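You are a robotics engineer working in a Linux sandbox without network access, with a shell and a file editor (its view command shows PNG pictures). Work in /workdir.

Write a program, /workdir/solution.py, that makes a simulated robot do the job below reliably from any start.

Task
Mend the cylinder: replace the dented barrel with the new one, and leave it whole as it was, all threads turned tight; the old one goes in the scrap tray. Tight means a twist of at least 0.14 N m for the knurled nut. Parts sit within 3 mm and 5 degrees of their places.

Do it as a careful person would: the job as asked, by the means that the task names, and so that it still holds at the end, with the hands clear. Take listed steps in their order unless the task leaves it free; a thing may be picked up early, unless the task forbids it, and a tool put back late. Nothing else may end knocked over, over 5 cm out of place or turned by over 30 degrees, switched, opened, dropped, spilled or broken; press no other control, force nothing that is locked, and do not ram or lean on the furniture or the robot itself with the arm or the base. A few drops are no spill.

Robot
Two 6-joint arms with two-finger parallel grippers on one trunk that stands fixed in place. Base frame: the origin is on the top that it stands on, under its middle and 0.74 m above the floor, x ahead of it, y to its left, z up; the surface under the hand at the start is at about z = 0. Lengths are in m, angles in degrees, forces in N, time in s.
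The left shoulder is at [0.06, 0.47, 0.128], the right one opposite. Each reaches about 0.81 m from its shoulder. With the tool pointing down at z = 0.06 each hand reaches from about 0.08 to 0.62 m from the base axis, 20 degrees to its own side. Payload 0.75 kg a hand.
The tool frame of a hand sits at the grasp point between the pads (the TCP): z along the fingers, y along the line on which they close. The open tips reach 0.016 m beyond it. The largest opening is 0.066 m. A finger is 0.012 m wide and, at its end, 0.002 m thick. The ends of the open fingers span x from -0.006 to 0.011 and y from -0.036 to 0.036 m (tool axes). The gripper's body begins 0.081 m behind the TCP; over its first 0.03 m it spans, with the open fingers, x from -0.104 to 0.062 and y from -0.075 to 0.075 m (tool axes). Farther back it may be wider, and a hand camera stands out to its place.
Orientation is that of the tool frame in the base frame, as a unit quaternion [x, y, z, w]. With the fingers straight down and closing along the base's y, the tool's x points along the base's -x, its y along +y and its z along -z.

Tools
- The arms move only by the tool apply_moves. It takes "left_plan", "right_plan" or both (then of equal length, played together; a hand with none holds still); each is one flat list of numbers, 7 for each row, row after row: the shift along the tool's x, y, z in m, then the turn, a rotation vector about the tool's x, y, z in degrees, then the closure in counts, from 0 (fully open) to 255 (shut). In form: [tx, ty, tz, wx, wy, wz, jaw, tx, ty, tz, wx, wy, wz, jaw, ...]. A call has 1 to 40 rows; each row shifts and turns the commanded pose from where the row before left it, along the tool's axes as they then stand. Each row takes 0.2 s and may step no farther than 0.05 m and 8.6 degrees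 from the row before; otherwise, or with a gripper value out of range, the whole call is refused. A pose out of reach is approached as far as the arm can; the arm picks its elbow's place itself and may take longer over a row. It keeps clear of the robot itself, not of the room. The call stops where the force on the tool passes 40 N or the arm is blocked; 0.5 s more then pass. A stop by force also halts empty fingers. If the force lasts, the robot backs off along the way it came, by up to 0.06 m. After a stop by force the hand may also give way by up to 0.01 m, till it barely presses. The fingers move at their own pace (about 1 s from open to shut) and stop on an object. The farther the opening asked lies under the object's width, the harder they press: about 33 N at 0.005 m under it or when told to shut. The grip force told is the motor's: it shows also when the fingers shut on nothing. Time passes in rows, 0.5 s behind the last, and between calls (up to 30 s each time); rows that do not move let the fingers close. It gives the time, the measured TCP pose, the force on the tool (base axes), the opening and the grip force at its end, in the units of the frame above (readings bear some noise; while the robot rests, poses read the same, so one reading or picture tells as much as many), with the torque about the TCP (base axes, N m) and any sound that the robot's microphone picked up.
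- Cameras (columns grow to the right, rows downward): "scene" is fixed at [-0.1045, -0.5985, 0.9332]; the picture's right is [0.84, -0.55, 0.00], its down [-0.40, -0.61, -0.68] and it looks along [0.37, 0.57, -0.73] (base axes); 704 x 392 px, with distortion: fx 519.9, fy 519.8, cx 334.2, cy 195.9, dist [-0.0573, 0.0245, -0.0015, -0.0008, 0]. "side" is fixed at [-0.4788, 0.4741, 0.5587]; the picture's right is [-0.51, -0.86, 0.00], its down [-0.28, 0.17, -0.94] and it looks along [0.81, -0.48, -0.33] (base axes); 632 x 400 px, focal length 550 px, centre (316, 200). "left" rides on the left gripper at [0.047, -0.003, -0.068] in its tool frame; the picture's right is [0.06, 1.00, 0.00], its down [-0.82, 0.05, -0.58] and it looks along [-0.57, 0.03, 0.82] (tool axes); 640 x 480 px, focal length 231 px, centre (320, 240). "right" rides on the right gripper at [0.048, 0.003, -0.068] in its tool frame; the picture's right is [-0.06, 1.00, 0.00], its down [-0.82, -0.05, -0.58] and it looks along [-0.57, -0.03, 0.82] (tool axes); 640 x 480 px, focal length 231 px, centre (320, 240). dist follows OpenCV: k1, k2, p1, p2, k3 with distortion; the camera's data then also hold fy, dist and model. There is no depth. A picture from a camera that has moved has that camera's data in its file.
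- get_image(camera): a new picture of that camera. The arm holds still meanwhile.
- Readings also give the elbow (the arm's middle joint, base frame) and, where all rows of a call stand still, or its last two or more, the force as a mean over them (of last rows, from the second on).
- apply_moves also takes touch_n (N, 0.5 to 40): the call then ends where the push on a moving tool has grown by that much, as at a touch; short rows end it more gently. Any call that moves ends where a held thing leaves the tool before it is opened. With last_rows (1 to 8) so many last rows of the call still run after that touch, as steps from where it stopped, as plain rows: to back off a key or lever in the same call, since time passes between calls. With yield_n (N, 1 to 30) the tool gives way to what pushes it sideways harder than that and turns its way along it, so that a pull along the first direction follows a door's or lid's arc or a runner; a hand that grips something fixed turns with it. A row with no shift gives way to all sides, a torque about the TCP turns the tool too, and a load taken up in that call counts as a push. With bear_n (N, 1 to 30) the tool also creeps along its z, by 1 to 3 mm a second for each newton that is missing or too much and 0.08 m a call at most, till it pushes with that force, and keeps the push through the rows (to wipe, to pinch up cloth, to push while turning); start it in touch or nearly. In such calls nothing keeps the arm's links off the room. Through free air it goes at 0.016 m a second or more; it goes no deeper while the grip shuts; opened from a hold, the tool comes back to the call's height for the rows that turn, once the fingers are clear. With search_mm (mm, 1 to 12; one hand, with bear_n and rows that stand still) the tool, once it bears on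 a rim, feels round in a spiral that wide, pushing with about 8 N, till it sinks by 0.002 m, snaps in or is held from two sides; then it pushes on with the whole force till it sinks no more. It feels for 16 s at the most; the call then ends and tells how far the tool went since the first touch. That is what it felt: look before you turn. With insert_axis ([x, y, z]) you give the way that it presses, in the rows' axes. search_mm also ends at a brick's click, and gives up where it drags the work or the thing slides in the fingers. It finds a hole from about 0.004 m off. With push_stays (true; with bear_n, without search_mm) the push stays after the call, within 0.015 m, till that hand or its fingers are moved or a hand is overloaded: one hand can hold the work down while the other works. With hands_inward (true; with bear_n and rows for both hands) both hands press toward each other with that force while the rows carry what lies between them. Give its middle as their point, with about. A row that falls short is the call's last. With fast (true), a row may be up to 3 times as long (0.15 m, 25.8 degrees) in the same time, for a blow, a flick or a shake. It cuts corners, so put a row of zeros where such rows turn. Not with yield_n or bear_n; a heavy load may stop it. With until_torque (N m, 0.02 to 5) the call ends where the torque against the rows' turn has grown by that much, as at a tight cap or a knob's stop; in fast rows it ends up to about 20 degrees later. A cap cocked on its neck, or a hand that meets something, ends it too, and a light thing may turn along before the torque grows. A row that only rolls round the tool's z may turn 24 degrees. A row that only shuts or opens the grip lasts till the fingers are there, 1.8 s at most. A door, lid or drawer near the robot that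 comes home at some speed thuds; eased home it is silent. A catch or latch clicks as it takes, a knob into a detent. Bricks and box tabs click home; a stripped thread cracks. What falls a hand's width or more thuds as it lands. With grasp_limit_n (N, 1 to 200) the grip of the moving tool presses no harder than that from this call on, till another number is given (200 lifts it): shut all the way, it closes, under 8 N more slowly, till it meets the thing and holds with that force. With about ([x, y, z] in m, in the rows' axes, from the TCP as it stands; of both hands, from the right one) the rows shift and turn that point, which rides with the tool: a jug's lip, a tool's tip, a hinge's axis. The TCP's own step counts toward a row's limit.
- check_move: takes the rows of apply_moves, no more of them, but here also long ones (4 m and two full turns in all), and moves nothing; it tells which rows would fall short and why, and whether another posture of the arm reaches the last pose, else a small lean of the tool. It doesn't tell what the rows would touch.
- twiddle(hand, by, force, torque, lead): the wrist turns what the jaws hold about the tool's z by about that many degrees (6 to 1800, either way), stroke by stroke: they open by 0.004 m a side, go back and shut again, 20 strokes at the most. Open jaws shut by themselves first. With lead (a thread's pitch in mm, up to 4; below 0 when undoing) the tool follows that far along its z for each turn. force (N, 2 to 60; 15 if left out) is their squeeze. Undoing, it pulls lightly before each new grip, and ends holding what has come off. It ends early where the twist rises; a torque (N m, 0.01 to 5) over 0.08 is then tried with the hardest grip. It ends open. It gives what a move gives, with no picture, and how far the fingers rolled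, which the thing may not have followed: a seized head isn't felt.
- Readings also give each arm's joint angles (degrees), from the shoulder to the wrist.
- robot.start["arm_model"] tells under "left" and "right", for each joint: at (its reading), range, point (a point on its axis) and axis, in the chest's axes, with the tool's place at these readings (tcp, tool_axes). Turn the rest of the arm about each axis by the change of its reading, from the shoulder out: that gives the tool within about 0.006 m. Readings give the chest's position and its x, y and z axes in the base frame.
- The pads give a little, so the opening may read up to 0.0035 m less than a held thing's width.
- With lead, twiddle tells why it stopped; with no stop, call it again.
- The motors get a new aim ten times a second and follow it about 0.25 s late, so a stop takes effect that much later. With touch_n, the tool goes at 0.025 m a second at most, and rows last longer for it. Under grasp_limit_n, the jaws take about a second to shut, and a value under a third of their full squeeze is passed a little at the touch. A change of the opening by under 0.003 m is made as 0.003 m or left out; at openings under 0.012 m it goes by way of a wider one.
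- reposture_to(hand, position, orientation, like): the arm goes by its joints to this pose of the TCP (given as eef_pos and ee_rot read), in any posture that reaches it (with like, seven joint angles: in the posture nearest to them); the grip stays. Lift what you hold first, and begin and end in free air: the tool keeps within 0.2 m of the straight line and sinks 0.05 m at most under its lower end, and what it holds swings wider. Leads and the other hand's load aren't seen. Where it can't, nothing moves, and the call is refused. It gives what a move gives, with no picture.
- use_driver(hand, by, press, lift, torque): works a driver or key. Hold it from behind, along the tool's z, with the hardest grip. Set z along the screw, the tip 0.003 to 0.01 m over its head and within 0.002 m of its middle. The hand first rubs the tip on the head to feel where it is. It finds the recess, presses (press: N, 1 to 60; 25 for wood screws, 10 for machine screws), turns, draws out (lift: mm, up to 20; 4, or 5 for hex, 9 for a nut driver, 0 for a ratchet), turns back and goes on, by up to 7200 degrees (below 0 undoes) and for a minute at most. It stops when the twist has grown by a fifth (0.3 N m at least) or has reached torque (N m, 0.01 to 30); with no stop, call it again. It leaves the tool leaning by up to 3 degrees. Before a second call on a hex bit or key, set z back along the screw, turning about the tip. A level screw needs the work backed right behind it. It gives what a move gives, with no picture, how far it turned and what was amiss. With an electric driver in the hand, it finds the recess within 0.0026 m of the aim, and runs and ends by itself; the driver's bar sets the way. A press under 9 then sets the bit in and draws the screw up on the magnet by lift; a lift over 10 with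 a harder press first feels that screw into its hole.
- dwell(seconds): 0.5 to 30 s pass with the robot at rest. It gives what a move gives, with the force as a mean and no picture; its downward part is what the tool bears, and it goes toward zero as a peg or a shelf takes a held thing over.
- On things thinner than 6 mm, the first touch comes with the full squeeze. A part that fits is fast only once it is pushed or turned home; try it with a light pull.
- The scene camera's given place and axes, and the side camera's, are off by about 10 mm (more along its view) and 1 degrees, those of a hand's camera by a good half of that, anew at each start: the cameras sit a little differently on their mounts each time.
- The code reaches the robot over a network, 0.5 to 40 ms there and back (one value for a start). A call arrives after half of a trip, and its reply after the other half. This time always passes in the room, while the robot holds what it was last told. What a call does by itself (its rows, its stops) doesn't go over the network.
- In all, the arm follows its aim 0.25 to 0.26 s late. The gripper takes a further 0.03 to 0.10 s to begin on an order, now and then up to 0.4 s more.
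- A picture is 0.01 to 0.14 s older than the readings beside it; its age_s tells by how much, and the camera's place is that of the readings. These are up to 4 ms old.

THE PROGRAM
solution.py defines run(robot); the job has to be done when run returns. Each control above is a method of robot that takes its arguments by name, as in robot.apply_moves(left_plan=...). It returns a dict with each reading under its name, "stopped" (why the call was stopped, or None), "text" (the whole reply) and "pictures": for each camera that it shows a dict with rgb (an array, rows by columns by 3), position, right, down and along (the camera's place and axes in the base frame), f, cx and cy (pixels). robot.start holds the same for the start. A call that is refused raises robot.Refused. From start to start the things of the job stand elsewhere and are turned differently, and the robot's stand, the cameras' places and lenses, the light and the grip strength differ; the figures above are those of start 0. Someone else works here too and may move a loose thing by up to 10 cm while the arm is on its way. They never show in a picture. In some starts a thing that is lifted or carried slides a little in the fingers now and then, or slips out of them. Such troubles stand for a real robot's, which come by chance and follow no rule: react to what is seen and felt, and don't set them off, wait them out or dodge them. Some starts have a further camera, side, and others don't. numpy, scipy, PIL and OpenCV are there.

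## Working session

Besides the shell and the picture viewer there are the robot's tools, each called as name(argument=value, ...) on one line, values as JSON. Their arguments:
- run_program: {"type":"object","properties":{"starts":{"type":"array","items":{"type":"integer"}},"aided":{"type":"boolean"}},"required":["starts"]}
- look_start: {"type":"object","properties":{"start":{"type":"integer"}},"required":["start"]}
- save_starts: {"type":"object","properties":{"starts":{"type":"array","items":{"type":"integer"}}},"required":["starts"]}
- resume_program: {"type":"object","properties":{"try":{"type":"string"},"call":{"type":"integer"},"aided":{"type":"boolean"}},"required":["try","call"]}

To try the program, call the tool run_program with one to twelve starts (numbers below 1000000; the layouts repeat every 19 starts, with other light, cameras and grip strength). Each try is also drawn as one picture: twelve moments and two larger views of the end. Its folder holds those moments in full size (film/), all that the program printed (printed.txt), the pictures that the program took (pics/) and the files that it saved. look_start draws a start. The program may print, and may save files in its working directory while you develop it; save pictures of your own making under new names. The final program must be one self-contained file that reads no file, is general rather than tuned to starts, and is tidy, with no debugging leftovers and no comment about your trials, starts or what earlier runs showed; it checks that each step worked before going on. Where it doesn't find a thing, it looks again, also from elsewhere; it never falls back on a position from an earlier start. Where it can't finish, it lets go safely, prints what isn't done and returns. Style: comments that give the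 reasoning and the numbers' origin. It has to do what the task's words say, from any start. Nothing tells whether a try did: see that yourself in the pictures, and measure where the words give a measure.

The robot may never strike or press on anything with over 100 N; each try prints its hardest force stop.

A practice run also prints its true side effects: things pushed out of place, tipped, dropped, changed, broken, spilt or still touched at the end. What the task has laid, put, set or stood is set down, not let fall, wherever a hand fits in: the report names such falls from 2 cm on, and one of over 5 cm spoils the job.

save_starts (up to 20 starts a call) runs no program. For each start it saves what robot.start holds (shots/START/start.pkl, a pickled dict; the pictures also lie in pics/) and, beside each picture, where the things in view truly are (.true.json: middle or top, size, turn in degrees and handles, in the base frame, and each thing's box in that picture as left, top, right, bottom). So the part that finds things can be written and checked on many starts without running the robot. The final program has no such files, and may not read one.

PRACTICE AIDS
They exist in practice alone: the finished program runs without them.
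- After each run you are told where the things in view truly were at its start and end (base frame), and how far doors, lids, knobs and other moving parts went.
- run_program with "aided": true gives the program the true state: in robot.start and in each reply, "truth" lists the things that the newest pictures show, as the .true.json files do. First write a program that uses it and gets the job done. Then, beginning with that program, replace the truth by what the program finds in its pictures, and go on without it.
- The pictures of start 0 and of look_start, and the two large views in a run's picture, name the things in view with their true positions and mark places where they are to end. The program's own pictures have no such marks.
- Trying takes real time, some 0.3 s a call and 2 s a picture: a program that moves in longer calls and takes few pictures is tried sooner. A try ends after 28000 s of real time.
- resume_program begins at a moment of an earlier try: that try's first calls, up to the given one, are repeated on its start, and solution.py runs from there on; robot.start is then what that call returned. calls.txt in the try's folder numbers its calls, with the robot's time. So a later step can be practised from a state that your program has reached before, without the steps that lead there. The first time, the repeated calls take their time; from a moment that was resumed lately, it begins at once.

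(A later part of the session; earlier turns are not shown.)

```bash
cd /workdir; cat src/p5_things.py
```

```text
# ---------------------------------------------------------------- what stands where

TALL = 70 * MM              # the tallest loose thing is a barrel
SURE, LIKELY = 0.72, 0.62   # shares of a part's edges that show: mostly over 0.75 for the part itself, under 0.6 by chance


class Grasp:
    """The tool's pose in a part's frame, the width held, how far the fingers open, and how little the grasp is liked."""

    def __init__(self, T, width, opening, price=0.0):
        self.pose, self.width, self.opening, self.price = T, width, opening, price
        self.by_wall = width < 10 * MM

    @property
    def tilt(self):
        """Degrees between the fingers and the way down the part's axis."""
        return math.degrees(math.acos(np.clip(-self.pose[2, 2], -1, 1)))


def tipped(degrees):
    """A turn of the hand about the line on which its fingers close."""
    return pose(axes=rot([0, math.radians(degrees), 0]))


class Part:
    """A loose part. Sizes in mm: `rings` are heights and radii that enclose it, `grip` is the TCP's height over its seating face."""

    def __init__(self, name, shape, seat, rings, width, grip, opening, square=False, tube=False, play=0):
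        self.name, self.shape, self.seat, self.square, self.tube = name, shape, seat, square, tube
        self.width, self.radius, self.grip, self.opening, self.play = np.array([width, rings[-1][1], grip, opening, play]) * MM
        self.hull = np.concatenate([Shape().circle(0, 0, z, radius, 4 if square else 32).points for z, radius in rings])
        self.centre, self.belly = [(ring[0] + rings[-1][0]) / 2 * MM * UP for ring in (rings[0], rings[-2])]
        # How it may come to rest: a tube is the same either way up, and a nut can also lean on its shank.
        self.tips = (0, 90) if self.tube else (0, 180, 90) if square else (0, 180, 90, 62)
        self.pose, self.mounted = seat, True
        self.turn = 0.0                    # how the hand is turned on it
        self.laid = 0                      # the tip at which it was last put down; None after a fall
        self.tried, self.sought = [], []   # since it was last held: the ways it was reached for, and the places it was thought to be

    def grasps(self, T, mounted):
        """From above, or tilted to reach farther or past the cylinder; a nut is turned with as little tilt as can be.

        A barrel that stands in a tight corner can be taken by its wall, which gives the hand 25 mm more room.
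        A fallen part is taken by its middle, and so near the fingertips that these stay clear of the bench.
        A nut on its side can also be taken by its ends, which gets it out of a corner but does not stand it up.
        """
        on_thread, tip = mounted and self.play, tip_of(T)
        if tip:
            for tilt in [sign * tilt for tilt in range(tip - 45, min(tip + 46, 181), 15) for sign in (1, -1)]:
                for back in (3, 10.5):
                    T = pose(self.centre) @ FLIP @ tipped(tilt) @ shift(-2.5 * MM, 0, -back * MM)
                    yield Grasp(T, self.width, self.opening, back / 10 + abs(abs(tilt) - tip) / 45)
            for side in (90, -90) if self.play and tip == 90 else ():
                T = pose(self.centre) @ FLIP @ tipped(90) @ spin(side) @ shift(-2.5 * MM, 0, -10.5 * MM)
                yield Grasp(T, 2 * self.centre[2], self.opening, 2.0)
            return
        for tilt in range(-12, 13) if on_thread else (0, 6, -6, 10, -10, 15, -15, 25, -25, 35, -35, 45, -45):
            yield Grasp(shift(z=self.grip) @ FLIP @ tipped(tilt), self.width, self.opening, abs(tilt) / (3 if on_thread else 12))
            for side in (-25, 25) if self.tube and abs(tilt) <= 15 else ():
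                yield Grasp(shift(y=side * MM, z=71 * MM) @ FLIP @ tipped(tilt), 3.5 * MM, 16 * MM, 2 + abs(tilt) / 12)

    @property
    def rise(self):
        return self.pose[2, 3] - self.seat[2, 3]

    @property
    def seated(self):
        return self.mounted and self.rise < 2 * MM

    @property
    def middle(self):
        return move(self.pose, self.centre)

    def span(self, T):
        """The heights of its lowest and highest points at T."""
        heights = move(T, self.hull)[:, 2]
        return heights.min(), heights.max()

    def way_out(self, T, mounted):
        """How far the part has to rise from T to be over the rods, or over any loose thing."""
        return max((ROD_TOP * MM if mounted else TALL) - self.span(T)[0], 0) + 15 * MM

    def seen_at(self, T):
        """Take a pose from a picture. On its seat only the height is in doubt, as the rods guide every part."""
        off = (inv(self.seat) @ T)[:3, 3]
        self.mounted = norm(off[:2]) < 4 * MM and off[2] > -3 * MM and T[2, 3] < (ROD_TOP - 1) * MM and T[2, 2] > 0.99
        if self.mounted and off[2] < self.play + 3 * MM:
            T = self.seat @ shift(z=max(off[2], 0))
        elif not 3 < lean(T) < 82:
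            # Nearly upright or nearly level, it is rather the fit that leans than the part.
            rest = T[:3, 2] * (UP if lean(T) < 45 else 1 - UP)
            T = about(move(T, self.centre), pose(axes=rot(np.cross(T[:3, 2], rest)))) @ T
        self.pose = T


class Tray:
    def __init__(self, colour, rim):
        self.colour, self.rim, self.floor, self.pose = colour, rim * MM, 4 * MM, None
        self.shape = Shape().outline(*(TRAY_HALF / MM - 1.5), rim, 24)

    def find(self, views):
        """Look for the tray by its colour, then lay its rim onto the picture that shows it best."""
        share, T = find_patch(views, self.colour, self.rim / 2, outside_tray)
        if share > 0.5:
            score, fitted = max((self.fit(view, T) for view in views), key=first)
            self.pose = fitted if score > 0.6 else T

    def fit(self, view, T):
        score, T = fit_thing(view.pic, view.camera, self.shape, T, spread_of([6, 6, 0.5], [0.1, 0.1, 4]), view.hiding)
        return score, shift(*T[:2, 3]) @ spin(heading(T))

    def confirm(self, view):
        """Whether the tray is still in its place: none of what shows of its floor may be wood."""
        level, inside = view.level(self.floor), footprint(self.pose, *TRAY_HALF) < -0.01
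        paint, wood = level[self.colour][inside].sum(), level["wood"][inside].sum()
        score, T = self.fit(view, self.pose)
        if wood > 0.1 * paint:
            return False
        if score > 0.6:
            self.pose = T
        return True

    def covers(self, T, margin=0.0):
        return outside_tray(move(inv(self.pose), T[:3, 3])[:2]) < -margin


class Bench:
    """The cylinder with its parts, the trays, and a map of what the hands must keep clear of."""

    def __init__(self, stand):
        self.stand, self.origin = stand, np.eye(4)
        self.old, self.new = [Part(name, shape, stand @ shift(z=BARREL_SEAT * MM), [(0, 26.1), (70, 26.1)], 52.2, 60, 63, tube=True)
                              for name, shape in (("dented barrel", OLD_BARREL), ("new barrel", NEW_BARREL))]
        self.new.pose, self.new.mounted = None, False
        self.cover = Part("end cover", COVER, stand @ shift(z=COVER_SEAT * MM), [(-5, 42.4), (22, 42.4)], 60, 15, 66, square=True)
        self.nuts = [Part(f"nut {k + 1}", NUT, stand @ shift(x * MM, y * MM, NUT_SEAT * MM), [(0, 6.5), (8, 10.85), (20, 10.85)],
                          21.7, 20.5, 31, play=THREAD) for k, (x, y) in enumerate(CORNERS)]
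        self.parts = [self.old, self.new, self.cover] + self.nuts
        self.scrap_tray, self.parts_tray = Tray("red", 35), Tray("blue", 16)
        self.bare = np.zeros(CELLS.shape[:2], bool)
        self.lifted = None
        self.awkward = []   # places where a part could not be set down

    def standing(self):
        return [part for part in self.parts if part.pose is not None and part is not self.lifted]

    def trays(self):
        return [tray for tray in (self.scrap_tray, self.parts_tray) if tray.pose is not None]

    def landmarks(self):
        return [(STAND, self.stand)] + [(part.shape, part.seat) for part in self.standing() if part.seated]

    def can_take(self, part):
        """Whether the part's seat is there and not taken by another part."""
        barrels = [barrel for barrel in (self.old, self.new) if barrel.mounted and barrel is not part]
        return self.cover.mounted if part.play else bool(barrels) == (part is self.cover)

    def note(self, views):
        """Mark as bare the one big patch of wood; knots and specks of paint in it don't count, nor brown print beside it."""
        levels = [view.level(0) for view in views]
        votes = sum(ndimage.binary_opening(ndimage.binary_closing(level["wood"]), np.ones((5, 5))).astype(int) for level in levels)
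        # Near the cylinder one view is enough, as most are blocked by it. Elsewhere white card can pass for wood in one.
        needed = np.where(footprint(self.stand, 0, 0) < 0.13, 0, 0.4 * sum(level["seen"].astype(int) for level in levels))
        wood = self.bare | (votes > needed) | (footprint(self.stand, 0.05, 0.075) < 0.02)
        for tray in self.trays():
            wood |= footprint(tray.pose, *TRAY_HALF) < 0.02
        patches = ndimage.label(wood)[0]
        self.bare = ~ndimage.binary_opening(patches != patches[cell_of(self.stand[:3, 3])], np.ones((7, 7)), border_value=1)

    def unknown(self):
        """What was never seen bare is taken to rise as steeply and as high as the leaflet, the tallest thing about.

        That faces the robot within 20 degrees and keeps its height right up to its ends, so what lies ahead is drawn out sideways.
        """
        ahead = (~self.bare & (footprint(self.origin @ shift(x=0.55), 0.3, 0.45) < 0)).astype(np.uint8)
        bars = [cv2.line(np.zeros((61, 61), np.uint8), (0, 30 - k), (60, 30 + k), 1) for k in range(-10, 11, 5)]
        depth = np.min([ndimage.distance_transform_edt(~self.bare | (cv2.dilate(ahead, bar) > 0)) for bar in bars], axis=0)
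        return np.minimum(1.8 * CELL * depth, 0.275) * ~self.bare

    def skyline(self, without=None):
        """The height of what stands on each cell."""
        heights = self.unknown()
        mast = self.origin @ shift(x=-0.14)   # the mast leans back from the robot's middle
        blocks = [(footprint(self.stand, 0.05, 0.075) < 0, 0.013), (footprint(self.stand, 0.04, 0.043) < 0, 0.046),
                  (footprint(self.stand, 0.03, 0.03) < 0, BARREL_SEAT * MM), (footprint(self.stand, 0.026, 0.026) < 0, ROD_TOP * MM),
                  (footprint(self.stand, 0.046, 0.006) < 0, 0.064),   # the port, on one side or the other
                  (footprint(self.origin, 0, 0) < 0.05, 0.08), (footprint(mast, 0.12, 0) < 0.03, 0.6)]
        blocks += [(abs(footprint(tray.pose, *TRAY_HALF) + 0.002) < 0.004, tray.rim) for tray in self.trays()]
        for part in [part for part in self.standing() if part is not without]:
            radius = np.linalg.norm((move(part.pose, part.hull) - part.middle)[:, :2], axis=1).max()
            blocks.append((footprint(pose(part.middle), 0, 0) < radius, part.span(part.pose)[1]))
        for cells, top in blocks:
            heights = np.maximum(heights, cells * top)
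        return heights

    def floors(self):
        """The height at which a thing comes to rest on each cell: the bench, a tray, the base plate, or on top of the cylinder."""
        heights = 7.5 * MM * (footprint(self.stand, 0.05, 0.075) < 0)
        heights[footprint(self.stand, 0.03, 0.03) < 0] = (NUT_SEAT if self.cover.seated else ROD_TOP) * MM
        for tray in self.trays():
            heights[footprint(tray.pose, *TRAY_HALF) < 0] = tray.floor
        return heights

    def on_floor(self, part, T):
        """The part's pose when it has sunk from T onto whatever is under it."""
        return shift(z=self.floors()[cell_of(move(T, part.centre))] - part.span(T)[0]) @ T

    def sight(self, view, part, T, around=0):
        """How well a view shows the part near T, and its pose there; None if it is hidden. It may be so many mm farther off."""
        others = [(STAND, self.stand)] + [(other.shape, other.pose) for other in self.standing() if other is not part] + view.hiding
        turns = part.square or tip_of(T) == 90

        def fitted(T, leaning=0.5):
            spread = spread_of([4, 4, 1.5 + leaning / 3], [leaning, leaning, 5 if turns else 0.01])
            score, T = fit_thing(view.pic, view.camera, part.shape, T, spread, others, pose(move(T, part.centre)))
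            # From afar a nut has few edges, which print or a knot in the wood can mimic; its brass they cannot.
            if part.play:
                head = view.hues_at(move(T, NUT_HEAD), others)
                score *= min(1.0, 1.5 - np.mean(head["seen"] & ~head["brass"]))
            # On its side the polished barrel mirrors the wood along its outline, which then hardly shows, but never along its crest.
            if part.tube and turns:
                score += 0.12 - 0.2 * np.mean(view.hues_at(move(T, BARREL_AXIS) + part.radius * UP, others)["wood"])
            # The fit may have slid onto another part of the same kind.
            if any(norm(other.middle - move(T, part.centre)) < 15 * MM for other in self.standing() if other is not part):
                score = 0.0
            return score - leaning / 100, T

        points, ways = visible_edges(view.pic, inv(T) @ view.camera, [(part.shape, np.eye(4))], moved(inv(T), others))
        if len(points) < 20:
            return 0.0, None
        best = fitted(T)
        if around and best[0] < 0.8:
            shifts = np.arange(-around, around + 0.1, 1.0) * MM
            poses = about(move(T, part.centre), grid_of(shifts, shifts, [0], [0], [0], range(-12, 13, 3) if turns else [0])) @ T
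            best = max([best] + [fitted(T) for T in poses[np.argsort(-scan(view.pic, view.camera, points, ways, poses))[:3]]], key=first)
            best = max(best, fitted(best[1], 8), key=first)
        return best

    def seats(self, part, rise):
        """The part's poses from its seat up the rods."""
        return [part.seat @ shift(z=z) for z in np.arange(0, rise + 1e-6, 3 * MM) if self.can_take(part)]

    def leads(self, view, part, tip, near):
        """The places where a view most looks like the part's upper half when it rests tipped like this: anywhere, or near its last place."""
        pic, eye, floors = view.pic, view.camera[:3, 3], self.floors()
        free = footprint(pose(part.middle), 0, 0) < 0.025 if near else grow(self.bare, 0.03) > 0
        free &= (footprint(self.stand, 0.04, 0.043) > part.width / 2 - 5 * MM) | (floors > TALL)
        for other in self.standing():
            if other is not part and (other.play or not other.mounted):
                free &= footprint(pose(other.middle), 0, 0) > other.width / 2
        rest = spin(heading(part.seat)) @ tipped(tip) @ pose(-part.centre)
        points, ways = part.shape.edges(move(inv(rest), 0.3 * UP))
        upper = np.flatnonzero(move(rest, points)[:, 2] > 0)[::2]
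        step = (5 if near else 10) * (2 if part.play else 1)
        yaws = range(0, 180 if part.tube else 360, step) if tip % 180 else range(-45, 45, step) if part.square else [0]
        pixels = np.stack(np.meshgrid(np.arange(0, pic.width, 3), np.arange(0, pic.height, 3)), -1).reshape(-1, 2)
        pixels = pixels[pic.shows(pixels)]
        if part.play:
            pixels = pixels[ndimage.maximum_filter(hues(pic.image, view.wood)["brass"], 11)[pixels[:, 1], pixels[:, 0]]]
        places = []
        for floor in np.unique(floors):
            middles = pic.on_level(view.camera, pixels, floor - part.span(rest)[0])
            cells = cell_of(middles)
            places += list(middles[free[cells] & (floors[cells] == floor) & (np.linalg.norm(middles - eye, axis=1) < 1.7 * eye[2])])
        if not places:
            return
        places, turns = np.array(places), [spin(yaw) @ rest for yaw in yaws]
        shifts = np.tile(np.eye(4), (len(places), 1, 1))
        shifts[:, :3, 3] = places
        scores = np.array([scan(pic, view.camera, points[upper], ways[upper], shifts @ turn) for turn in turns])
        for _ in range(4):
            turn, best = np.unravel_index(scores.argmax(), scores.shape)
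            scores[:, np.linalg.norm(places - places[best], axis=1) < (3 * MM if near else part.radius)] = 0
            yield self.sight(view, part, shifts[best] @ turns[turn], 3 if near else 0)[1]

    def search(self, views, part, least, tips=None, near=False):
        """Look for a part on the rods and all over the bench, or only near its last place.

        Returns its likeliest pose among those on which the views agree at least this well.
        """
        best = (0.0, None)
        self.cands = []  #dev
        for tip in tips or part.tips:
            leads = [T for view in views for T in self.leads(view, part, tip, near)]
            leads += (self.seats(part, ROD_TOP * MM - part.seat[2, 3]) + [part.pose] * near) * (tip == 0)
            for T in [T for T in leads if T is not None]:
                fits = [(*self.sight(view, part, T), (0.35 / norm(T[:3, 3] - view.camera[:3, 3])) ** 2) for view in views]
                fits = [fit for fit in fits if fit[1] is not None]
                # Near views count for more, and half a far view's vote for chance keeps a single likeness from winning.
                score = np.average([fit[0] for fit in fits] + [0.5], weights=[fit[2] for fit in fits] + [0.5])
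                if fits: self.cands.append((score, max(fits, key=first)[1], [f[0] for f in fits]))  #dev
                # Whoever moves a part leaves it the same way up.
                score -= 0.1 * (part.laid not in (None, tip_of(T)))
                if score > least:
                    T = max(fits, key=first)[1]
                    misled = 0 if near else sum(norm(move(T, part.centre) - place) < 20 * MM for place in part.sought)
                    best = max(best, (score - 0.08 * min(misled, 3), T), key=first)
            if best[0] > SURE and not near:
                break
        self.score = best[0]  #dev
        return best[1]
```

```bash
cd /workdir; cat src/p6_plan.py
```

```text
# ---------------------------------------------------------------- choosing grasps, spots and routes

TURNS = np.arange(0, 360, 3)
SPINS = np.array([spin(turn) for turn in TURNS])
MARGINS = {0: math.inf, 1: 8.0, 5: 4.0, 10: 3.0, 20: 1.0, 30: 0.3}   # what it costs to come nearer than so many mm to anything

# The gripper from the front is a cross (data sheet and pictures of it), here as boxes between two corners: the rail,
# the bar and wrist behind it, the camera on one side and a spare housing on the other.
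BOXES = np.array([[(-22, -75, -110), (22, 75, -72)], [(-35, -39, -230), (35, 39, -85)],
                  [(35, -15, -125), (66, 15, -54)], [(-104, -22, -125), (-35, 22, -96)]]) * MM


def lattice(xs, ys, zs):
    return np.array([(x, y, z) for x in xs for y in ys for z in zs])


def box_points(low, high):
    """Points over a box's front, and down its four long edges."""
    xs, ys, zs = [np.linspace(a, b, 1 + math.ceil((b - a) / 0.016)) for a, b in zip(low, high)]
    return np.r_[lattice(xs, ys, zs[-1:]), lattice(xs[[0, -1]], ys[[0, -1]], zs[:-1:2])]


BODY = np.concatenate([box_points(*box) for box in BOXES])
FINGER = np.r_[lattice((-2, 8), (0, 2), [16]), lattice((-8, 12), (0, 9), [0]), lattice((-14, 15), (2, 16), [-17]),
               lattice((-21, 0, 22), (4, 19), [-30]), lattice((-27, -9, 9, 27), (6, 21), [-43])] * MM
ROD_POINTS = lattice((-23, 23), (-23, 23), range(BARREL_SEAT, ROD_TOP + 1, 20)) * MM
NUT_TOPS = lattice((-23, 23), (-23, 23), [NUT_SEAT + 20]) * MM


def hand_points(gap):
    finger = FINGER + [0, gap / 2, 0]
    return np.r_[finger, finger * [1, -1, 1], BODY]


def carried(tools, points):
    return points @ tools[:, :3, :3].transpose(0, 2, 1) + tools[:, None, :3, 3]


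def padded(skyline, mm):
    heights = grow(skyline, mm * MM)
    return heights + (heights > 0.005) * min(mm, 15) * MM


def headroom(skyline, points):
    """How far each set of points could sink before one of them meets the skyline."""
    return (points[..., 2] - skyline[cell_of(points)]).min(1)


def wrist_from_shoulder(hand, tools):
    return tools[:, :3, 3] - hand.hand_length * tools[:, :3, 2] - hand.shoulder


def forearm_for(hand, wrist):
    """The way from the elbow to the wrist. Upper arm and forearm are about equally long."""
    out = np.linalg.norm(wrist[:, :2], axis=1)
    slant = np.arctan2(wrist[:, 2], out) - np.arccos(np.minimum(np.linalg.norm(wrist, axis=1) / hand.arm_length, 1))
    return np.c_[wrist[:, :2] * (np.cos(slant) / out)[:, None], np.sin(slant)]


def forearm_room(hand, wrist, points):
    """How near the forearm's axis comes to any of these points."""
    forearm, offsets = forearm_for(hand, wrist)[:, None], points - hand.shoulder - wrist[:, None]
    along = np.minimum((offsets * forearm).sum(2, keepdims=True), 0)
    return np.linalg.norm(offsets - along * forearm, axis=2).min(1)


def wrist_angles(hand, tools, wrist):
    """The sine of the angle by which the fingers point below the forearm, and about what the last two joints read, in degrees."""
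    forearm = forearm_for(hand, wrist)
    hinge = np.cross(forearm, tools[:, :3, 2])
    bend = (hinge * np.cross(UP, wrist)).sum(1) / np.linalg.norm(wrist[:, :2], axis=1)
    pitch = np.arctan2(np.linalg.norm(hinge, axis=1), (forearm * tools[:, :3, 2]).sum(1))
    roll = np.arctan2((hinge * tools[:, :3, 0]).sum(1), (hinge * tools[:, :3, 1]).sum(1))
    return bend, np.degrees(pitch), abs(np.degrees(roll))


class Planner:
    """Plans for one part on the bench as it now stands. A grasp is the tool's pose in the part's frame."""

    def __init__(self, bench, part=None):
        self.bench, self.part = bench, part
        self.skyline = bench.skyline(without=part)
        # The map is too coarse for grasps close beside the rods, so their distance is reckoned apart.
        no_rods = np.where(self.skyline == ROD_TOP * MM, BARREL_SEAT * MM, self.skyline)
        self.padded = {mm: padded(no_rods, mm) for mm in MARGINS}
        # The trays are light and give way, so as a last resort a finger may squeeze in between a rim and a part that cannot be rolled.
        if part and tip_of(part.pose) != 90:
            self.padded[0] = np.where(np.isin(no_rods, [tray.rim for tray in bench.trays()]), 0, no_rods)

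    def costs(self, hand, T, mounted, grasp):
        """How awkward each of TURNS is for holding the part at T and lifting it clear."""
        part = self.part
        tools = T @ SPINS @ grasp.pose
        wrist = wrist_from_shoulder(hand, tools)
        lifted = wrist + part.way_out(T, mounted) * UP
        slack = hand.arm_length - np.linalg.norm(lifted, axis=1)
        (bend, _, roll), pitch = wrist_angles(hand, tools, wrist), wrist_angles(hand, tools, lifted)[1]
        # Where the hand comes into line with the forearm, the wrist's joints have to whirl round.
        cost = np.maximum(0.05 - slack, 0) / 0.015 + roll / 150 + 6 * np.maximum(0.45 - bend, 0)
        fit = (slack > 0.012) & (roll < 158) & (pitch < 120) & (bend > 0.2) & (np.linalg.norm(wrist[:, :2], axis=1) > 0.16)
        fit &= hand.waist_for(wrist) < WAIST - math.radians(0.3 if mounted and part.play else 0.8)
        # A hand that reaches past the cylinder brings the forearm down over it. That is about as thick as the wrist,
        # so with a nut's radius 50 mm from its axis is a touch.
        room = forearm_room(hand, wrist, move(self.bench.stand, NUT_TOPS))
        fit &= room > 0.06
        cost += np.maximum(0.08 - room, 0) / 0.01
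        if part.square or mounted and not part.play:
            fit &= (TURNS % 90 == 0) & (not grasp.by_wall)
        if tip_of(T) == 90:
            # The fingers close on the level; round a barrel they may slant by 30 degrees and still pass it on their way down.
            slant = abs(tools[:, 2, 1])
            fit &= (slant < (0.51 if part.tube else 0.07 if part.square else 0.03)) & (tools[:, 2, 2] < -0.6)
            cost += 8 * slant
        # What has failed from one side is rather tried from another.
        cost += 1.5 * sum(tools[:, :3, 0] @ tried > 0.94 for tried in part.tried)
        cost[~fit], tools = math.inf, tools[fit]
        if not fit.any():
            return cost
        # Squared up to the cylinder, the fingers pass between the rods more closely than the map can tell.
        points = carried(tools, BODY if mounted else hand_points(grasp.opening))
        body, tips = points[:, -len(BODY):, 2].min(1), points[..., 2].min(1) - part.span(T)[0]
        own_base = np.linalg.norm(points[..., :2] - hand.shoulder[:2], axis=2).min(1) < 0.085
        cost[fit] += np.select([own_base | (body < 5 * MM) | (tips < 1 * MM) & (not mounted), body < 15 * MM], [math.inf, 1.5])
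        for mm, price in MARGINS.items():
            cost[fit] += np.where(headroom(self.padded[mm], points) < 0, price, 0)
        rods = ((move(self.bench.stand, ROD_POINTS) - tools[:, None, :3, 3]) @ tools[:, :3, :3])[:, :, None]
        gap = np.linalg.norm(np.maximum(np.maximum(BOXES[:, 0] - rods, rods - BOXES[:, 1]), 0), axis=3).min((1, 2)) - 3 * MM
        cost[fit] += np.where(gap < 2.5 * MM, math.inf, np.maximum(0.04 / np.maximum(gap, MM) - 1.3, 0))
        return cost

    def placing(self, hand, grasp, turn, goals):
        """The cost and the pose of the best way to put the part at one of the goals; the cover keeps its turn."""
        best = (math.inf, None)
        for rank, goal in enumerate(goals):
            if 0.04 * rank < best[0]:
                cost = self.costs(hand, goal, goal is self.part.seat, grasp) + 0.04 * rank
                k = turn // 3 if self.part.square and not tip_of(self.part.pose) else cost.argmin()
                best = min(best, (cost[k], goal @ SPINS[k]), key=first)
        return best

    def takings(self, hands, T, mounted):
        """The ways to take the part from T as (cost, hand, turn, grasp), the best first."""
        ways = []
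        for rank, hand in enumerate(hands):
            for grasp in self.part.grasps(T, mounted):
                cost = self.costs(hand, T, mounted, grasp) + grasp.price + rank
                ways += [(cost[k], hand, TURNS[k], grasp) for k in np.argsort(cost)[:4 if self.part.square else 1] if cost[k] < math.inf]
        return sorted(ways, key=first)

    def best_of(self, ways, goals):
        """The way of taking that is cheapest together with putting the part at one of the goals."""
        best = (math.inf, None, None, None)
        for cost, hand, turn, grasp in ways:
            if cost < best[0]:
                best = min(best, (cost + self.placing(hand, grasp, turn, goals)[0], hand, turn, grasp), key=first)
        return best

    def spots(self, hands, near, count, spacing, in_tray=False):
        """Places where the part can stand with room for the fingers: in the parts tray, or else those nearest to a point."""
        bench, part = self.bench, self.part
        free = CELL * ndimage.distance_transform_edt(self.skyline < 0.005) > part.radius + 0.026
        free &= CELL * ndimage.distance_transform_edt(self.skyline < 0.1) > 0.085
        free &= np.any([(abs(footprint(pose(hand.shoulder), 0, 0) - 0.36) < 0.17)
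                        & (hand.waist_for(CELLS - hand.shoulder[:2]) < WAIST - math.radians(2)) for hand in hands], axis=0)
        for T in bench.awkward:
            free &= footprint(T, 0, 0) > part.radius + 0.04
        spots, distance = [], footprint(pose(near), 0, 0)
        if in_tray and bench.parts_tray.pose is not None:
            slots = [bench.parts_tray.pose @ shift(1.35 * x * MM, 1.2 * y * MM) for x, y in CORNERS]
            spots = [T for T in slots if free[cell_of(T[:3, 3])]]
        free &= (bench.floors() == 0) & (not spots)
        while free.any() and len(spots) < count:
            spots.append(shift(*CELLS.reshape(-1, 2)[np.where(free, distance, math.inf).argmin()]) @ spin(heading(part.seat)))
            free &= footprint(spots[-1], 0, 0) > spacing
        return [bench.on_floor(part, T) for T in spots]

    def transfer(self, hands, ways, goals):
        """The hand, turn and grasp for the next leg, and that leg's goals: a stop on the way, if no one grasp serves both ends."""
        part = self.part
        best = self.righting(hands, ways) if tip_of(part.pose) else (*self.best_of(ways, goals), goals)
        for rank, stop in enumerate(self.spots(hands, part.middle, 80, 0.03) if best[0] > 6 and not tip_of(part.pose) else []):
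            cost, *leg = self.best_of(ways, [stop])
            cost += 1 + 0.03 * rank
            if cost + 0.5 < best[0]:
                best = min(best, (cost + self.best_of(self.takings(hands, stop, False), goals[:3])[0], *leg, [stop]), key=first)
        if best[1] is None:
            raise Trouble(f"no hand can move the {part.name} from where it is")
        return best[1:]

    def laying(self, hands, ways, tip):
        """The best way to put the part down nearby at this tip, counting the grasp that has to follow."""
        part, best = self.part, (math.inf, None)
        for rank, spot in enumerate(self.spots(hands, part.middle, 24, 0.04)):
            if tip == tip_of(part.pose) and norm(spot[:2, 3] - part.middle[:2]) < 0.03:
                continue
            for yaw in range(0, 360, 30) if tip == 90 else [0]:
                stop = about(move(spot, part.centre), spin(yaw) @ tipped(tip)) @ spot
                stop = shift(z=-part.span(stop)[0]) @ stop
                cost, *leg = self.best_of(ways, [stop])
                cost += 0.05 * rank
                if cost + 1 < best[0]:
                    onward = [way[0] for way in self.takings(hands, stop, False) if tip == 0 or way[3].tilt < tip - 44]
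                    best = min(best, (cost + min(onward, default=math.inf), *leg, [stop]), key=first)
        return best

    def righting(self, hands, ways):
        """A fallen part gets a quarter turn: taken with the hand 45 degrees to one side, put down with it 45 to the other.

        Where there is no room to take it like that, it is first laid somewhere else.
        """
        tip = tip_of(self.part.pose)
        suited = [way for way in ways if way[3].tilt < tip - 44]
        turned, moved_first = self.laying(hands, suited, tip - 90), self.laying(hands, ways, tip)
        return moved_first if turned[1] is None or moved_first[0] + 2 < suited[0][0] else turned

    def rolling(self, hands):
        """A fallen part that no hand can get round is rolled into the open under the shut fingertips, as one rolls a pencil.

        Returns the hand, its grasp and its poses, which carry the tips from 35 degrees behind the crest to as far before it.
        """
        part, best = self.part, (math.inf, None)
        radius, angles = part.width / 2, np.radians(np.linspace(-35, 35, 12))
        for side in (1, -1) if lean(part.pose) > 82 and not part.square else ():
            way = side * radius * np.cross(part.pose[:3, 2], UP)
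            tips = move(part.pose, part.belly) + np.outer(angles - angles[0] + np.sin(angles), way) + np.outer(np.cos(angles), radius * UP)
            onward = math.inf
            for rolls in (1, 2, 3):
                there = pose(rolls * np.ptp(angles) * way) @ part.pose
                if headroom(self.skyline, carried(there[None], part.hull))[0] < -5 * MM:
                    break
                onward = min([onward] + [taking[0] + 10 * rolls for taking in self.takings(hands, there, False)])
            for hand in hands if onward < math.inf else ():
                for tilt in range(-45, 46, 15):
                    grasp = Grasp(shift(z=tips[0, 2]) @ FLIP @ tipped(tilt) @ shift(-3 * MM, 0, -TIP), 0.0, 0.0)
                    cost = onward + abs(tilt) / 15 + sum(self.costs(hand, shift(*tip[:2]), False, grasp) for tip in tips[[0, -1]])
                    tool = shift(z=-tips[0, 2]) @ SPINS[cost.argmin()] @ grasp.pose
                    best = min(best, (cost.min(), hand, grasp, np.array([pose(tip) @ tool for tip in tips])), key=first)
        if best[1] is None:
            raise Trouble(f"no hand reaches the {part.name}")
        return best[1:]

    def route(self, hand, T):
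        """Tool poses from over the hand's place to over T, high enough to clear everything yet within reach."""
        points = hand_points(hand.gap if hand.part else WIDEST)
        if hand.part:
            points = np.r_[points, move(hand.hold, hand.part.hull)]
        # Any loose thing may have been moved into the way.
        skyline = np.maximum(padded(self.skyline, 20), TALL + 10 * MM)
        straight = hand.line_to(T, 0.02)
        share = np.linspace(0, 1, len(straight))
        inward = hand.shoulder[:2] - straight[:, :2, 3].mean(0)
        for bow in (0, 0.04, 0.08, 0.12, 0.16):
            tools = straight.copy()
            tools[:, :2, 3] += np.outer(4 * bow * share * (1 - share), inward / norm(inward))
            z, wrist = tools[:, 2, 3], wrist_from_shoulder(hand, tools)
            lowest = ndimage.maximum_filter1d(z - headroom(skyline, carried(tools, points)), 3)
            highest = z - wrist[:, 2] + np.sqrt(np.maximum((hand.arm_length - 0.004) ** 2 - (wrist[:, :2] ** 2).sum(1), 0))
            if (lowest < np.minimum(highest, 0.36)).all():
                tools[:, 2, 3] = np.maximum(np.minimum(np.maximum(z, lowest.max()), highest - 0.03), lowest)
                return tools
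        raise Trouble(f"the {hand.name} hand has no clear way to {np.round(T[:3, 3], 3)}")
```

```bash
cd /workdir; cat src/p3_hand.py
```

```text
# ---------------------------------------------------------------- one arm

OPEN, SHUT, WIDEST = 0, 255, 66 * MM
TIP = 16 * MM                                             # the fingertips lie this far beyond the TCP
FLIP = pose(axes=np.diag([-1.0, 1.0, -1.0]))              # fingers down, camera on the robot's side
SLACK = np.radians([0.13, 1.05, 0.42, 0.1, 0.27, 0.17])  # half the dead band that friction gives each joint
SAG = np.radians([0.5, 2.0, 1.2, 0.6, 0.8, 0.6])         # the most that gravity and chance shift those bands
LOCAL_ERROR = spread_of(0.7, 0.15)                        # what joint offsets leave unexplained
WAIST = math.radians(76.5)                                # check_move: at 77 degrees the arm meets the trunk


class Trouble(Exception):
    """A step did not work out."""


class Missing(Trouble):
    """A part does not show where it should."""

    def __init__(self, part, view):
        super().__init__(f"the {part.name} is not where it was")
        self.views = [view]


MISHAPS = (Trouble, ValueError)   # a picture that shows too little can leave a fit without a solution


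class Hand:
    """An arm with its camera. Poses are the hand's true ones, as far as the pictures have shown them.

    The motors' readings are off by a shifted base, an offset in each joint and a small rest that changes from
    place to place; a Kalman filter learns all three from pictures of the cylinder.
    """

    def __init__(self, robot, name):
        self.robot, self.name = robot, name
        start = robot.start
        model = start["arm_model"][name]
        chest = pose(start["chest position"], np.array(start["chest axes"]).T)
        self.live = [k for k, (low, high) in enumerate(model["range"]) if high > low]
        self.limits = np.radians(np.array(model["range"])[self.live])
        self.limits[0, 1] = WAIST
        self.rest = np.radians(np.array(model["at"])[self.live])
        self.axes = np.array(model["axis"])[self.live] @ chest[:3, :3].T
        self.axes /= np.linalg.norm(self.axes, axis=1, keepdims=True)
        self.pivots = move(chest, np.array(model["point"])[self.live])
        self.rest_pose = chest @ pose(model["tcp"], Rotation.from_matrix(np.array(model["tool_axes"]).T).as_matrix())
        self.arm_length = norm(self.pivots[2] - self.pivots[1]) + norm(self.pivots[4] - self.pivots[2])
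        self.hand_length = norm(self.rest_pose[:3, 3] - self.pivots[4])
        self.side = np.sign(self.pivots[1, 1])
        self.sense = np.sign(self.axes[5] @ self.rest_pose[:3, 2])
        self.given_mount = inv(self.rest_pose) @ Picture(start["pictures"][name]).given
        self.mount = self.wood = self.softness = None
        self.part = self.hold = self.grasp = None            # what it holds, that part's pose in it, and how it took it
        self.axis = -UP                                      # the way that the fingers point while they turn a nut
        self.errors = np.zeros(18)
        self.doubt = linalg.block_diag(spread_of([25, 25, 6], [0.3, 0.3, 3]), np.eye(6) * math.radians(2.5) ** 2, LOCAL_ERROR)
        self.q, self.jaw, self.reply = self.rest.copy(), OPEN, start
        self.gap = start[name + "_finger_gap"]
        self.aim, self.middle = self.rest.copy(), np.zeros(6)

    # -- kinematics

    def forward(self, q):
        """The pose that the motors would read, and its Jacobian."""
        T, J = np.eye(4), np.zeros((6, 6))
        for k in range(6):
            J[:3, k], J[3:, k] = move(T, self.pivots[k]), T[:3, :3] @ self.axes[k]
            R = rot(self.axes[k] * (q[k] - self.rest[k]))
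            T = T @ pose(self.pivots[k] - R @ self.pivots[k], R)
        T = T @ self.rest_pose
        J[:3] = np.cross(J[3:].T, T[:3, 3] - J[:3].T).T
        return T, J

    def inverse(self, T, q, limits):
        """Joint angles near q for a pose, and by how much they miss it (m; a degree counts as 0.5 mm)."""
        q, weight = q.copy(), np.array([1, 1, 1, 0.03, 0.03, 0.03])
        for _ in range(40):
            F, J = self.forward(q)
            miss = weight * np.r_[T[:3, 3] - F[:3, 3], rotvec(T[:3, :3] @ F[:3, :3].T)]
            J = J * weight[:, None]
            # A joint that is at its end and would go farther is left out.
            for _ in range(2):
                step = np.linalg.solve(J.T @ J + 1e-7 * np.eye(6), J.T @ miss)
                J[:, np.where(step > 0, q >= limits[:, 1], q <= limits[:, 0])] = 0
            q = np.clip(q + step * min(1.0, 0.4 / max(abs(step).max(), 1e-9)), *limits.T)
            if abs(step).max() < 1e-5:
                break
        return q, norm(miss)

    def tool_at(self, q, errors):
        return twist(errors[:6]) @ self.forward(q + errors[6:12])[0] @ twist(errors[12:])

    @property
    def tool(self):
        return self.tool_at(self.q, self.errors)

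    @property
    def base(self):
        """The robot's base frame on the map."""
        return shift(*self.errors[:2]) @ spin(math.degrees(self.errors[5]))

    @property
    def shoulder(self):
        return move(self.base, self.pivots[1])

    @property
    def camera(self):
        return self.tool @ self.mount

    @property
    def held(self):
        return self.tool @ self.hold

    def joints_for(self, T, near):
        e = self.errors
        q, miss = self.inverse(inv(twist(e[:6])) @ T @ inv(twist(e[12:])), near + e[6:12], self.limits + e[6:12, None])
        return q - e[6:12], miss

    def waist_for(self, wrists):
        """What the first joint reads with the wrist at these places, taken from the shoulder."""
        x, y = np.moveaxis(wrists[..., :2] @ self.base[:2, :2], -1, 0)
        return np.arctan2(-self.side * y, x) - self.errors[6]

    def slope(self):
        """How the tool's pose, in its own axes, changes with each of the 18 errors."""
        back = inv(self.tool)
        return np.array([untwist(back @ self.tool_at(self.q, self.errors + d)) for d in 1e-5 * np.eye(18)]).T / 1e-5

    # -- readings

    def read(self, reply):
        """Take the joint angles from a reply, refined by its TCP position, which has more digits."""
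        self.reply, self.gap = reply, reply[self.name + "_finger_gap"]
        q = np.radians(np.array(reply[self.name + "_joint angles"])[self.live])
        F, J = self.forward(q)
        turn = Rotation.from_quat(reply[self.name + "_ee_rot"]).as_matrix()
        weight = 1 / np.array([0.12 * MM] * 3 + [0.0008] * 3)
        miss = np.r_[reply[self.name + "_eef_pos"] - F[:3, 3], rotvec(turn @ F[:3, :3].T)]
        q = q + np.linalg.lstsq(np.r_[J * weight[:, None], np.eye(6) / 0.0007], np.r_[miss * weight, np.zeros(6)], rcond=None)[0]
        # The local error fades with the way travelled (over about 0.1 m), and every move adds a little doubt about it.
        keep = math.exp(-norm((q - self.q) * [4, 4, 4, 2, 2, 0.7]))
        fade = np.r_[np.ones(12), np.full(6, keep)]
        self.errors, self.doubt = self.errors * fade, self.doubt * np.outer(fade, fade)
        self.doubt[12:, 12:] += (1.03 - keep ** 2) * LOCAL_ERROR
        self.q = q

    def picture(self):
        """A new picture, in which the fingers are marked as hiding what lies behind them."""
        pic = Picture(self.robot.get_image(camera=self.name)["pictures"][self.name])
        if self.mount is None:
            self.mount, self.wood = self.find_mount(pic), wood_tint(pic)
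            self.softness = self.find_softness(pic)
        pic.sharpen(self.softness)
        mask = np.zeros(pic.free.shape, np.uint8)
        for side in (-1, 1):
            outline = (FINGER_OUTLINE + [0, self.gap / 2, 0]) * [1, side, 1]
            cv2.fillPoly(mask, [np.rint(pic.project(move(inv(self.mount), outline))).astype(np.int32)], 1)
        pic.free = cv2.dilate(mask, np.ones((7, 7), np.uint8)) == 0
        return pic

    def find_mount(self, pic):
        """Where the camera truly sits on the hand, from the dark outline of the open fingers."""
        fingers, back = finger_shape(self.gap), inv(self.given_mount)
        points, ways = fingers.points[::2], fingers.ways[::2]
        flesh = np.outer(np.sign(points[:, 1]), [0, self.gap / 2 + 8 * MM, 0]) + [4 * MM, 0, -5 * MM]
        pixels, inward = in_picture(pic, self.given_mount, points, ways)
        inward *= np.sign((inward * (pic.project(move(back, flesh)) - pixels)).sum(1, keepdims=True))
        grey = cv2.GaussianBlur(np.log(pic.image.mean(2) + 20), (0, 0), 1.5)
        best = np.zeros(3)
        for span, step in ((18, 2), (2.8, 0.7)):
            axis = np.arange(-span, span + 1e-9, step) * MM
            grid = best + np.stack(np.meshgrid(axis, axis, axis), -1).reshape(-1, 3)
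            pixels = pic.project(move(back, points - grid[:, None]))
            dark, light = [ndimage.map_coordinates(grey, np.moveaxis(pixels + d * inward, -1, 0)[::-1], order=0, mode="nearest")
                           for d in (2.5 * step, -2.5 * step)]
            best = grid[np.clip(light - dark, -0.5, 0.5).sum(1).argmax()]
        camera = pose(best) @ self.given_mount
        M, _ = fit_pose(lambda M: (move(M, fingers.points), fingers.ways @ M[:3, :3].T), pic, camera, camera,
                        spread_of(4, 1), [4, 3, 3, 2, 2, 1.5, 1, 1, 0.8, 0.8])
        if support(pic, camera, [(fingers, M)])[0] < 0.6:
            raise Trouble(f"the {self.name} camera does not show the fingers clearly")
        return inv(M) @ camera

    def find_softness(self, pic):
        """How much sharpening brings this camera's edges to the contrast of a crisp one's, which are 0.75 pixels wide."""
        fingers = finger_shape(self.gap)
        slopes = pic.contrast(*in_picture(pic, self.mount, fingers.points, fingers.ways), 5)[1]
        width = np.median(0.5 * slopes.sum(1) / slopes.max(1)) / math.sqrt(2 * math.pi)
        return float(np.clip(3 * (width - 0.75), 0, 2))

    def locate(self, pic, things, hiding=()):
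        """Correct the hand's pose from a picture of things that stand fixed. Returns whether they were recognised."""
        tool, camera, slope = self.tool, self.camera, self.slope()
        dice, best = np.random.default_rng(0), (0.0, None)
        for attempt in range(6):
            wide = slope @ self.doubt @ slope.T + (spread_of(1.5, 0.4) if attempt else spread_of(0.2, 0.05))
            guess = tool @ twist(dice.multivariate_normal(np.zeros(6), wide) * (attempt > 1)) @ inv(tool)
            points, ways = visible_edges(pic, camera, moved(guess, things), hiding)
            if len(points) < 80:
                continue
            # Three standard deviations of the picture's shift, for things 0.15 m away.
            reach = 3 * pic.f * math.sqrt(np.trace(wide[3:, 3:]) / 3 + np.trace(wide[:3, :3]) / 3 / 0.15 ** 2)
            if reach > 5:
                guess = best_shift(pic, camera, points, ways, min(round(reach), 40)) @ guess
            M, _ = fit_pose(lambda M: visible_edges(pic, camera, moved(M @ guess, things), hiding), pic, camera, tool,
                            4 * wide, [3, 3, 2, 2, 1.5, 1.5, 1, 1] if reach > 5 else [2, 1.5, 1.5, 1, 1])
            best = max(best, (support(pic, camera, moved(M @ guess, things), hiding)[0], M @ guess), key=first)
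            if best[0] > 0.75:
                break
        self.score = best[0]  #dev
        if best[0] > 0.66:
            self.correct(pic, things, hiding, best[1])
        return best[0] > 0.66

    def correct(self, pic, things, hiding, motion):
        """The filter's update, for things that appear moved by about `motion` from their true places."""
        tool, camera, slope, before = self.tool, self.camera, self.slope(), self.errors
        M, noise = fit_pose(lambda M: visible_edges(pic, camera, moved(M @ motion, things), hiding), pic, camera, tool,
                            spread_of(10, 3), [1, 0.8, 0.8])
        seen = inv(M @ motion) @ tool
        gain = self.doubt @ slope.T @ np.linalg.inv(slope @ self.doubt @ slope.T + noise + spread_of(0.05, 0.02))
        # Large corrections are not linear, so the update is repeated about its own result.
        for _ in range(3):
            self.errors = before + gain @ (untwist(inv(self.tool) @ seen) + slope @ (self.errors - before))
        self.doubt = self.doubt - gain @ slope @ self.doubt
        self.doubt = (self.doubt + self.doubt.T) / 2

    # -- moving

    def anchor(self):
        """Rows count from a commanded pose that is never told. This sets it outright, to where the arm rests."""
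        self.aim = np.clip(self.q + self.middle, *self.limits.T)
        T, like = self.forward(self.aim)[0], np.zeros(7)
        like[self.live] = np.degrees(self.aim)
        try:
            self.read(self.robot.reposture_to(hand=self.name, position=T[:3, 3].tolist(), like=like.tolist(),
                                              orientation=Rotation.from_matrix(T[:3, :3]).as_quat().tolist()))
        except self.robot.Refused as refusal:
            raise Trouble(f"the {self.name} arm is stuck: {refusal}") from refusal

    def call(self, rows, aim, **options):
        """Play rows that end at this aim. Returns whether a rise in torque ended them; any other stop is trouble."""
        try:
            reply = self.robot.apply_moves(**{self.name + "_plan": [float(x) for row in rows for x in row]}, **options)
        except self.robot.Refused as refusal:
            raise Trouble(f"a move was refused: {refusal}") from refusal
        self.read(reply)
        stopped = reply["stopped"]
        self.aim = self.q.copy() if stopped else aim
        if stopped and "torque grew" in stopped:
            return True
        if stopped or "out of reach" in reply["text"]:
            self.anchor()
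            raise Trouble(stopped or f"the {self.name} arm fell short")
        return False

    def follow(self, path):
        """Go through these joint angles, one row each, leading every joint by its dead band.

        A joint that is to stay is aimed near the middle of its band, as it would creep at the edge.
        """
        aims, q, travel = [self.aim], self.q, np.zeros(6)
        lead = 0.3 * np.clip(self.aim - q - self.middle, -SLACK, SLACK)
        for goal in path:
            step = goal - q
            lead = np.where(abs(step) > 3e-4, np.sign(step) * SLACK, lead)
            travel = np.where(step * travel >= 0, travel + step, step)
            q, aim = goal, np.clip(goal + self.middle + lead, self.limits[:, 0] + 0.003, self.limits[:, 1] + 0.002)
            d = untwist(inv(self.forward(aims[-1])[0]) @ self.forward(aim)[0])
            count = math.ceil(max(norm(d[:3]) / 0.04, norm(d[3:]) / math.radians(8), 1e-6))
            aims += list(np.linspace(aims[-1], aim, count + 1)[1:])
        for begin in range(0, len(aims) - 1, 39):
            part = aims[begin:begin + 40]
            poses = [self.forward(aim)[0] for aim in part]
            steps = [untwist(inv(a) @ b) for a, b in zip(poses, poses[1:])] + [np.zeros(6)]
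            self.call([[*d[:3], *np.degrees(d[3:]), self.jaw] for d in steps], part[-1])
        # What a driven joint falls short by is partly chance and partly the band's middle, which moves with gravity.
        self.middle = self.middle + np.select([abs(travel) > 0.03, abs(travel) > 3e-4], [0.7, 0.35]) * (q - self.q)
        lag = self.aim - self.q
        self.middle = np.clip(np.clip(self.middle, lag - 1.1 * SLACK - 0.002, lag + 1.1 * SLACK + 0.002), -SAG, SAG)

    def line_to(self, T, step):
        """Poses along the straight line from here to T, where a turn about the fingers goes the way the wrist allows."""
        # Near half a turn of the wrist, the guess may lie at the wrong end of its range.
        for sign in (1, -1):
            last, miss = self.joints_for(T, self.guess_joints(T) * [1, 1, 1, 1, 1, sign])
            if miss < 3 * MM:
                break
        else:
            raise Trouble(f"the {self.name} hand cannot reach {np.round(T[:3, 3], 3)}")
        here, turn = self.tool[:3, 3], abs(last - self.q)
        count = 1 + math.ceil(max(norm(T[:3, 3] - here) / step, (turn[0] + turn[5]) / math.radians(7), turn[3:5].sum() / math.radians(5), 1e-6))
        tools = np.array([self.tool_at(q, self.errors) for q in np.linspace(self.q, last, count)])
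        tools[:, :3, 3] = np.linspace(here, T[:3, 3], count)
        return tools

    def guess_joints(self, T):
        """A first guess for the inverse kinematics: elbow up, waist towards T, wrist roll within its range."""
        q = np.radians([0, 5, 85, 0, 90, 0])
        for joint in (0, 5):
            F, J = self.forward(q)
            have, want = (F[:2, 3] - self.pivots[1, :2], T[:2, 3] - self.shoulder[:2]) if joint == 0 else (F[:2, 1], T[:2, 1])
            q[joint] = math.atan2(have[0] * want[1] - have[1] * want[0], have @ want) * np.sign(J[5, joint])
        return q

    def go_through(self, tools):
        path = [self.q]
        for T in tools:
            path.append(self.joints_for(T, path[-1])[0])
        self.follow(path[1:])

    def go(self, T, step=0.025):
        self.go_through(self.line_to(T, step)[1:])

    def feel_to(self, T, stride):
        """Go straight up or down to T in short legs, and stop where something is in the way. Returns how far short that was.

        The arm is soft, so it falls short where it is blocked; in free air it does so by up to half a degree of the shoulder.
        Near the shoulder it is stiffer and the force tells sooner: friction changes that by under 10 N from leg to leg.
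        """
        way = T[2, 3] - self.tool[2, 3]
        blocked = max(math.radians(0.7) * abs(self.forward(self.q)[1][2, 1]), 3.5 * MM)
        middle, pushes, pressing = self.middle, [], False

        def short():
            return (T[2, 3] - self.tool[2, 3]) * np.sign(way)

        for left in np.r_[np.linspace(abs(way), 0, 1 + math.ceil(abs(way) / stride))[1:], -1.5 * MM]:
            if left >= 0 or short() > 2 * MM:
                self.go(shift(z=-left * np.sign(way)) @ T, 0.004)
                pushes.append(-np.sign(way) * self.reply[self.name + "_force"][2])
                pressing = pushes[-1] > min(pushes) + 10
                if short() - left > (1.2 * MM if pressing else blocked):
                    break
                if short() - left < 1.2 * MM and not pressing:
                    middle = self.middle
        way_left = max(short(), 0.0)
        if pressing or way_left > 1.2 * MM:
            # Take the push off, or the arm would spring forward as the fingers open.
            self.middle = middle
            self.follow([self.q])
        return way_left

    def raised(self, T, height):
        """The pose from which the shoulder alone lowers the hand by this much, to T."""
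        q = self.joints_for(T, self.q)[0]
        q[1] += height / self.forward(q)[1][2, 1]
        return self.tool_at(q, self.errors)

    def dip(self, depth):
        """Lower the hand by the shoulder alone. All other joints stick, so it keeps to its line within 0.2 mm or so."""
        self.follow([self.q - np.eye(6)[1] * depth / self.forward(self.q)[1][2, 1]])

    def settle(self, T, within=0.5 * MM, along=1.5 * MM, degrees=0.8, point=np.eye(4), tries=12):
        """Trim the pose till `point` (a pose in the hand) is where T would bring it. Returns whether it got there.

        Each move ends some tenths of a millimetre off by chance, and the more so the more the big joints take part.
        """
        allowed = np.r_[within, within, along, np.radians([degrees, degrees, degrees])]
        for attempt in range(tries + 1):
            def miss(q):
                return untwist(inv(T @ point) @ self.tool_at(q, self.errors) @ point) / allowed

            now = miss(self.q)
            if max(norm(now[:2]), abs(now[2]), norm(now[3:5]), abs(now[5])) < 1:
                return True
            slope = np.array([miss(self.q + d) - now for d in 1e-5 * np.eye(6)]).T / 1e-5
            for joints in ([0, 4], [0, 3, 4, 5], [0, 2, 3, 4, 5], [0, 1, 2, 3, 4, 5]):
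                step = np.zeros(6)
                step[joints] = -np.linalg.lstsq(slope[:, joints], now, rcond=None)[0]
                if abs(now + slope @ step).max() < 0.6:
                    break
            if attempt < tries:
                self.follow([np.clip(self.q + step * min(1.0, 0.02 / abs(step).max()), *self.limits.T)])
        return False

    @property
    def grips(self):
        """The pads give, so the opening reads up to 3.5 mm short."""
        return self.jaw == SHUT and max(self.grasp.width - 4 * MM, 0.5 * MM) < self.gap < self.grasp.width + 2.5 * MM

    @property
    def ajar(self):
        """The jaw's value that frees the part: 243 counts span the full opening."""
        return OPEN if self.grasp is None else float(243 * (1 - self.grasp.opening / WIDEST))

    def set_jaw(self, jaw):
        self.jaw = jaw
        self.call([[0] * 6 + [jaw]] * 2, self.aim)

    @property
    def roll(self):
        """The last joint's aim in degrees; it grows clockwise as seen from behind the hand, as when doing up a nut."""
        return self.sense * math.degrees(self.aim[5])

    def roll_to(self, roll, jaw, step=23.9, **options):
        """Set the fingers, then turn the last joint alone. Returns whether a rise in torque ended that."""
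        turn = roll - self.roll
        count = max(1, min(37, math.ceil(abs(turn) / step)))
        rows = [[0] * 6 + [jaw]] * (jaw != self.jaw) + [[0] * 5 + [turn / count, jaw]] * count + [[0] * 6 + [jaw]] * 2
        self.jaw = jaw
        return self.call(rows, np.r_[self.aim[:5], self.sense * math.radians(roll)], **options)

    @property
    def torque(self):
        """The torque that the hand puts on what it holds, about the fingers' axis; positive when doing up."""
        return -float(self.forward(self.q)[0][:3, 2] @ self.reply[self.name + "_moment"])
```

```bash
cd /workdir; cat lg.py; python3 lg.py 051_start312 545 566 | cut -c1-220; ls runs/051_start312 | head -30
```

```text
import sys,re
run,a,b=sys.argv[1],int(sys.argv[2]),int(sys.argv[3]);rx=sys.argv[4] if len(sys.argv)>4 else '.'
for l in open('/workdir/runs/%s/log.txt'%run):
    m=re.match(r'(\d+) t',l)
    if m and a<=int(m.group(1))<=b and re.search(rx,l): print(l.rstrip()[:170])
548 t1037    confirm end cover True 0.95 [0.0 -0.2 0.2|0.0 0.0 -0.1] False (0.222 -0.510 0.0060 -1)
550 t1039    confirm end cover True 0.85 [0.2 0.0 0.3|-0.0 -0.0 -0.1] False (0.222 -0.510 0.0063 -1)
555 t1044   felt 0.0 5 off [ 0.3 -0.5 -0.6]
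558 t1048    hold 0.28 [0.0 0.0 -0.0|0.0 0.0 0.0] 0.0595
558 t1048  taken 0.0595 32.8
558 t1048  PUT end cover onto the cylinder
561 t1056 SAY stopped in row 24 (right hand): the force on the tool passed its limit at 46 N (the readings are from after the stop); the commanded pose is now the measure
561 t1056  RECOVER 0.0602
561 t1056  PUT end cover to one side
565 t1065    hold 0.16 [0.0 0.0 -0.0|0.0 0.0 0.0] 0.0602
calls.pkl
calls.txt
film
film.png
log.txt
looks.pkl
moves.pkl
pics
printed.txt
solution.py
step0.pkl
step1.pkl
step10.pkl
step11.pkl
step12.pkl
step13.pkl
step14.pkl
step15.pkl
step16.pkl
step2.pkl
step3.pkl
step4.pkl
step5.pkl
step6.pkl
step7.pkl
step8.pkl
step9.pkl
```

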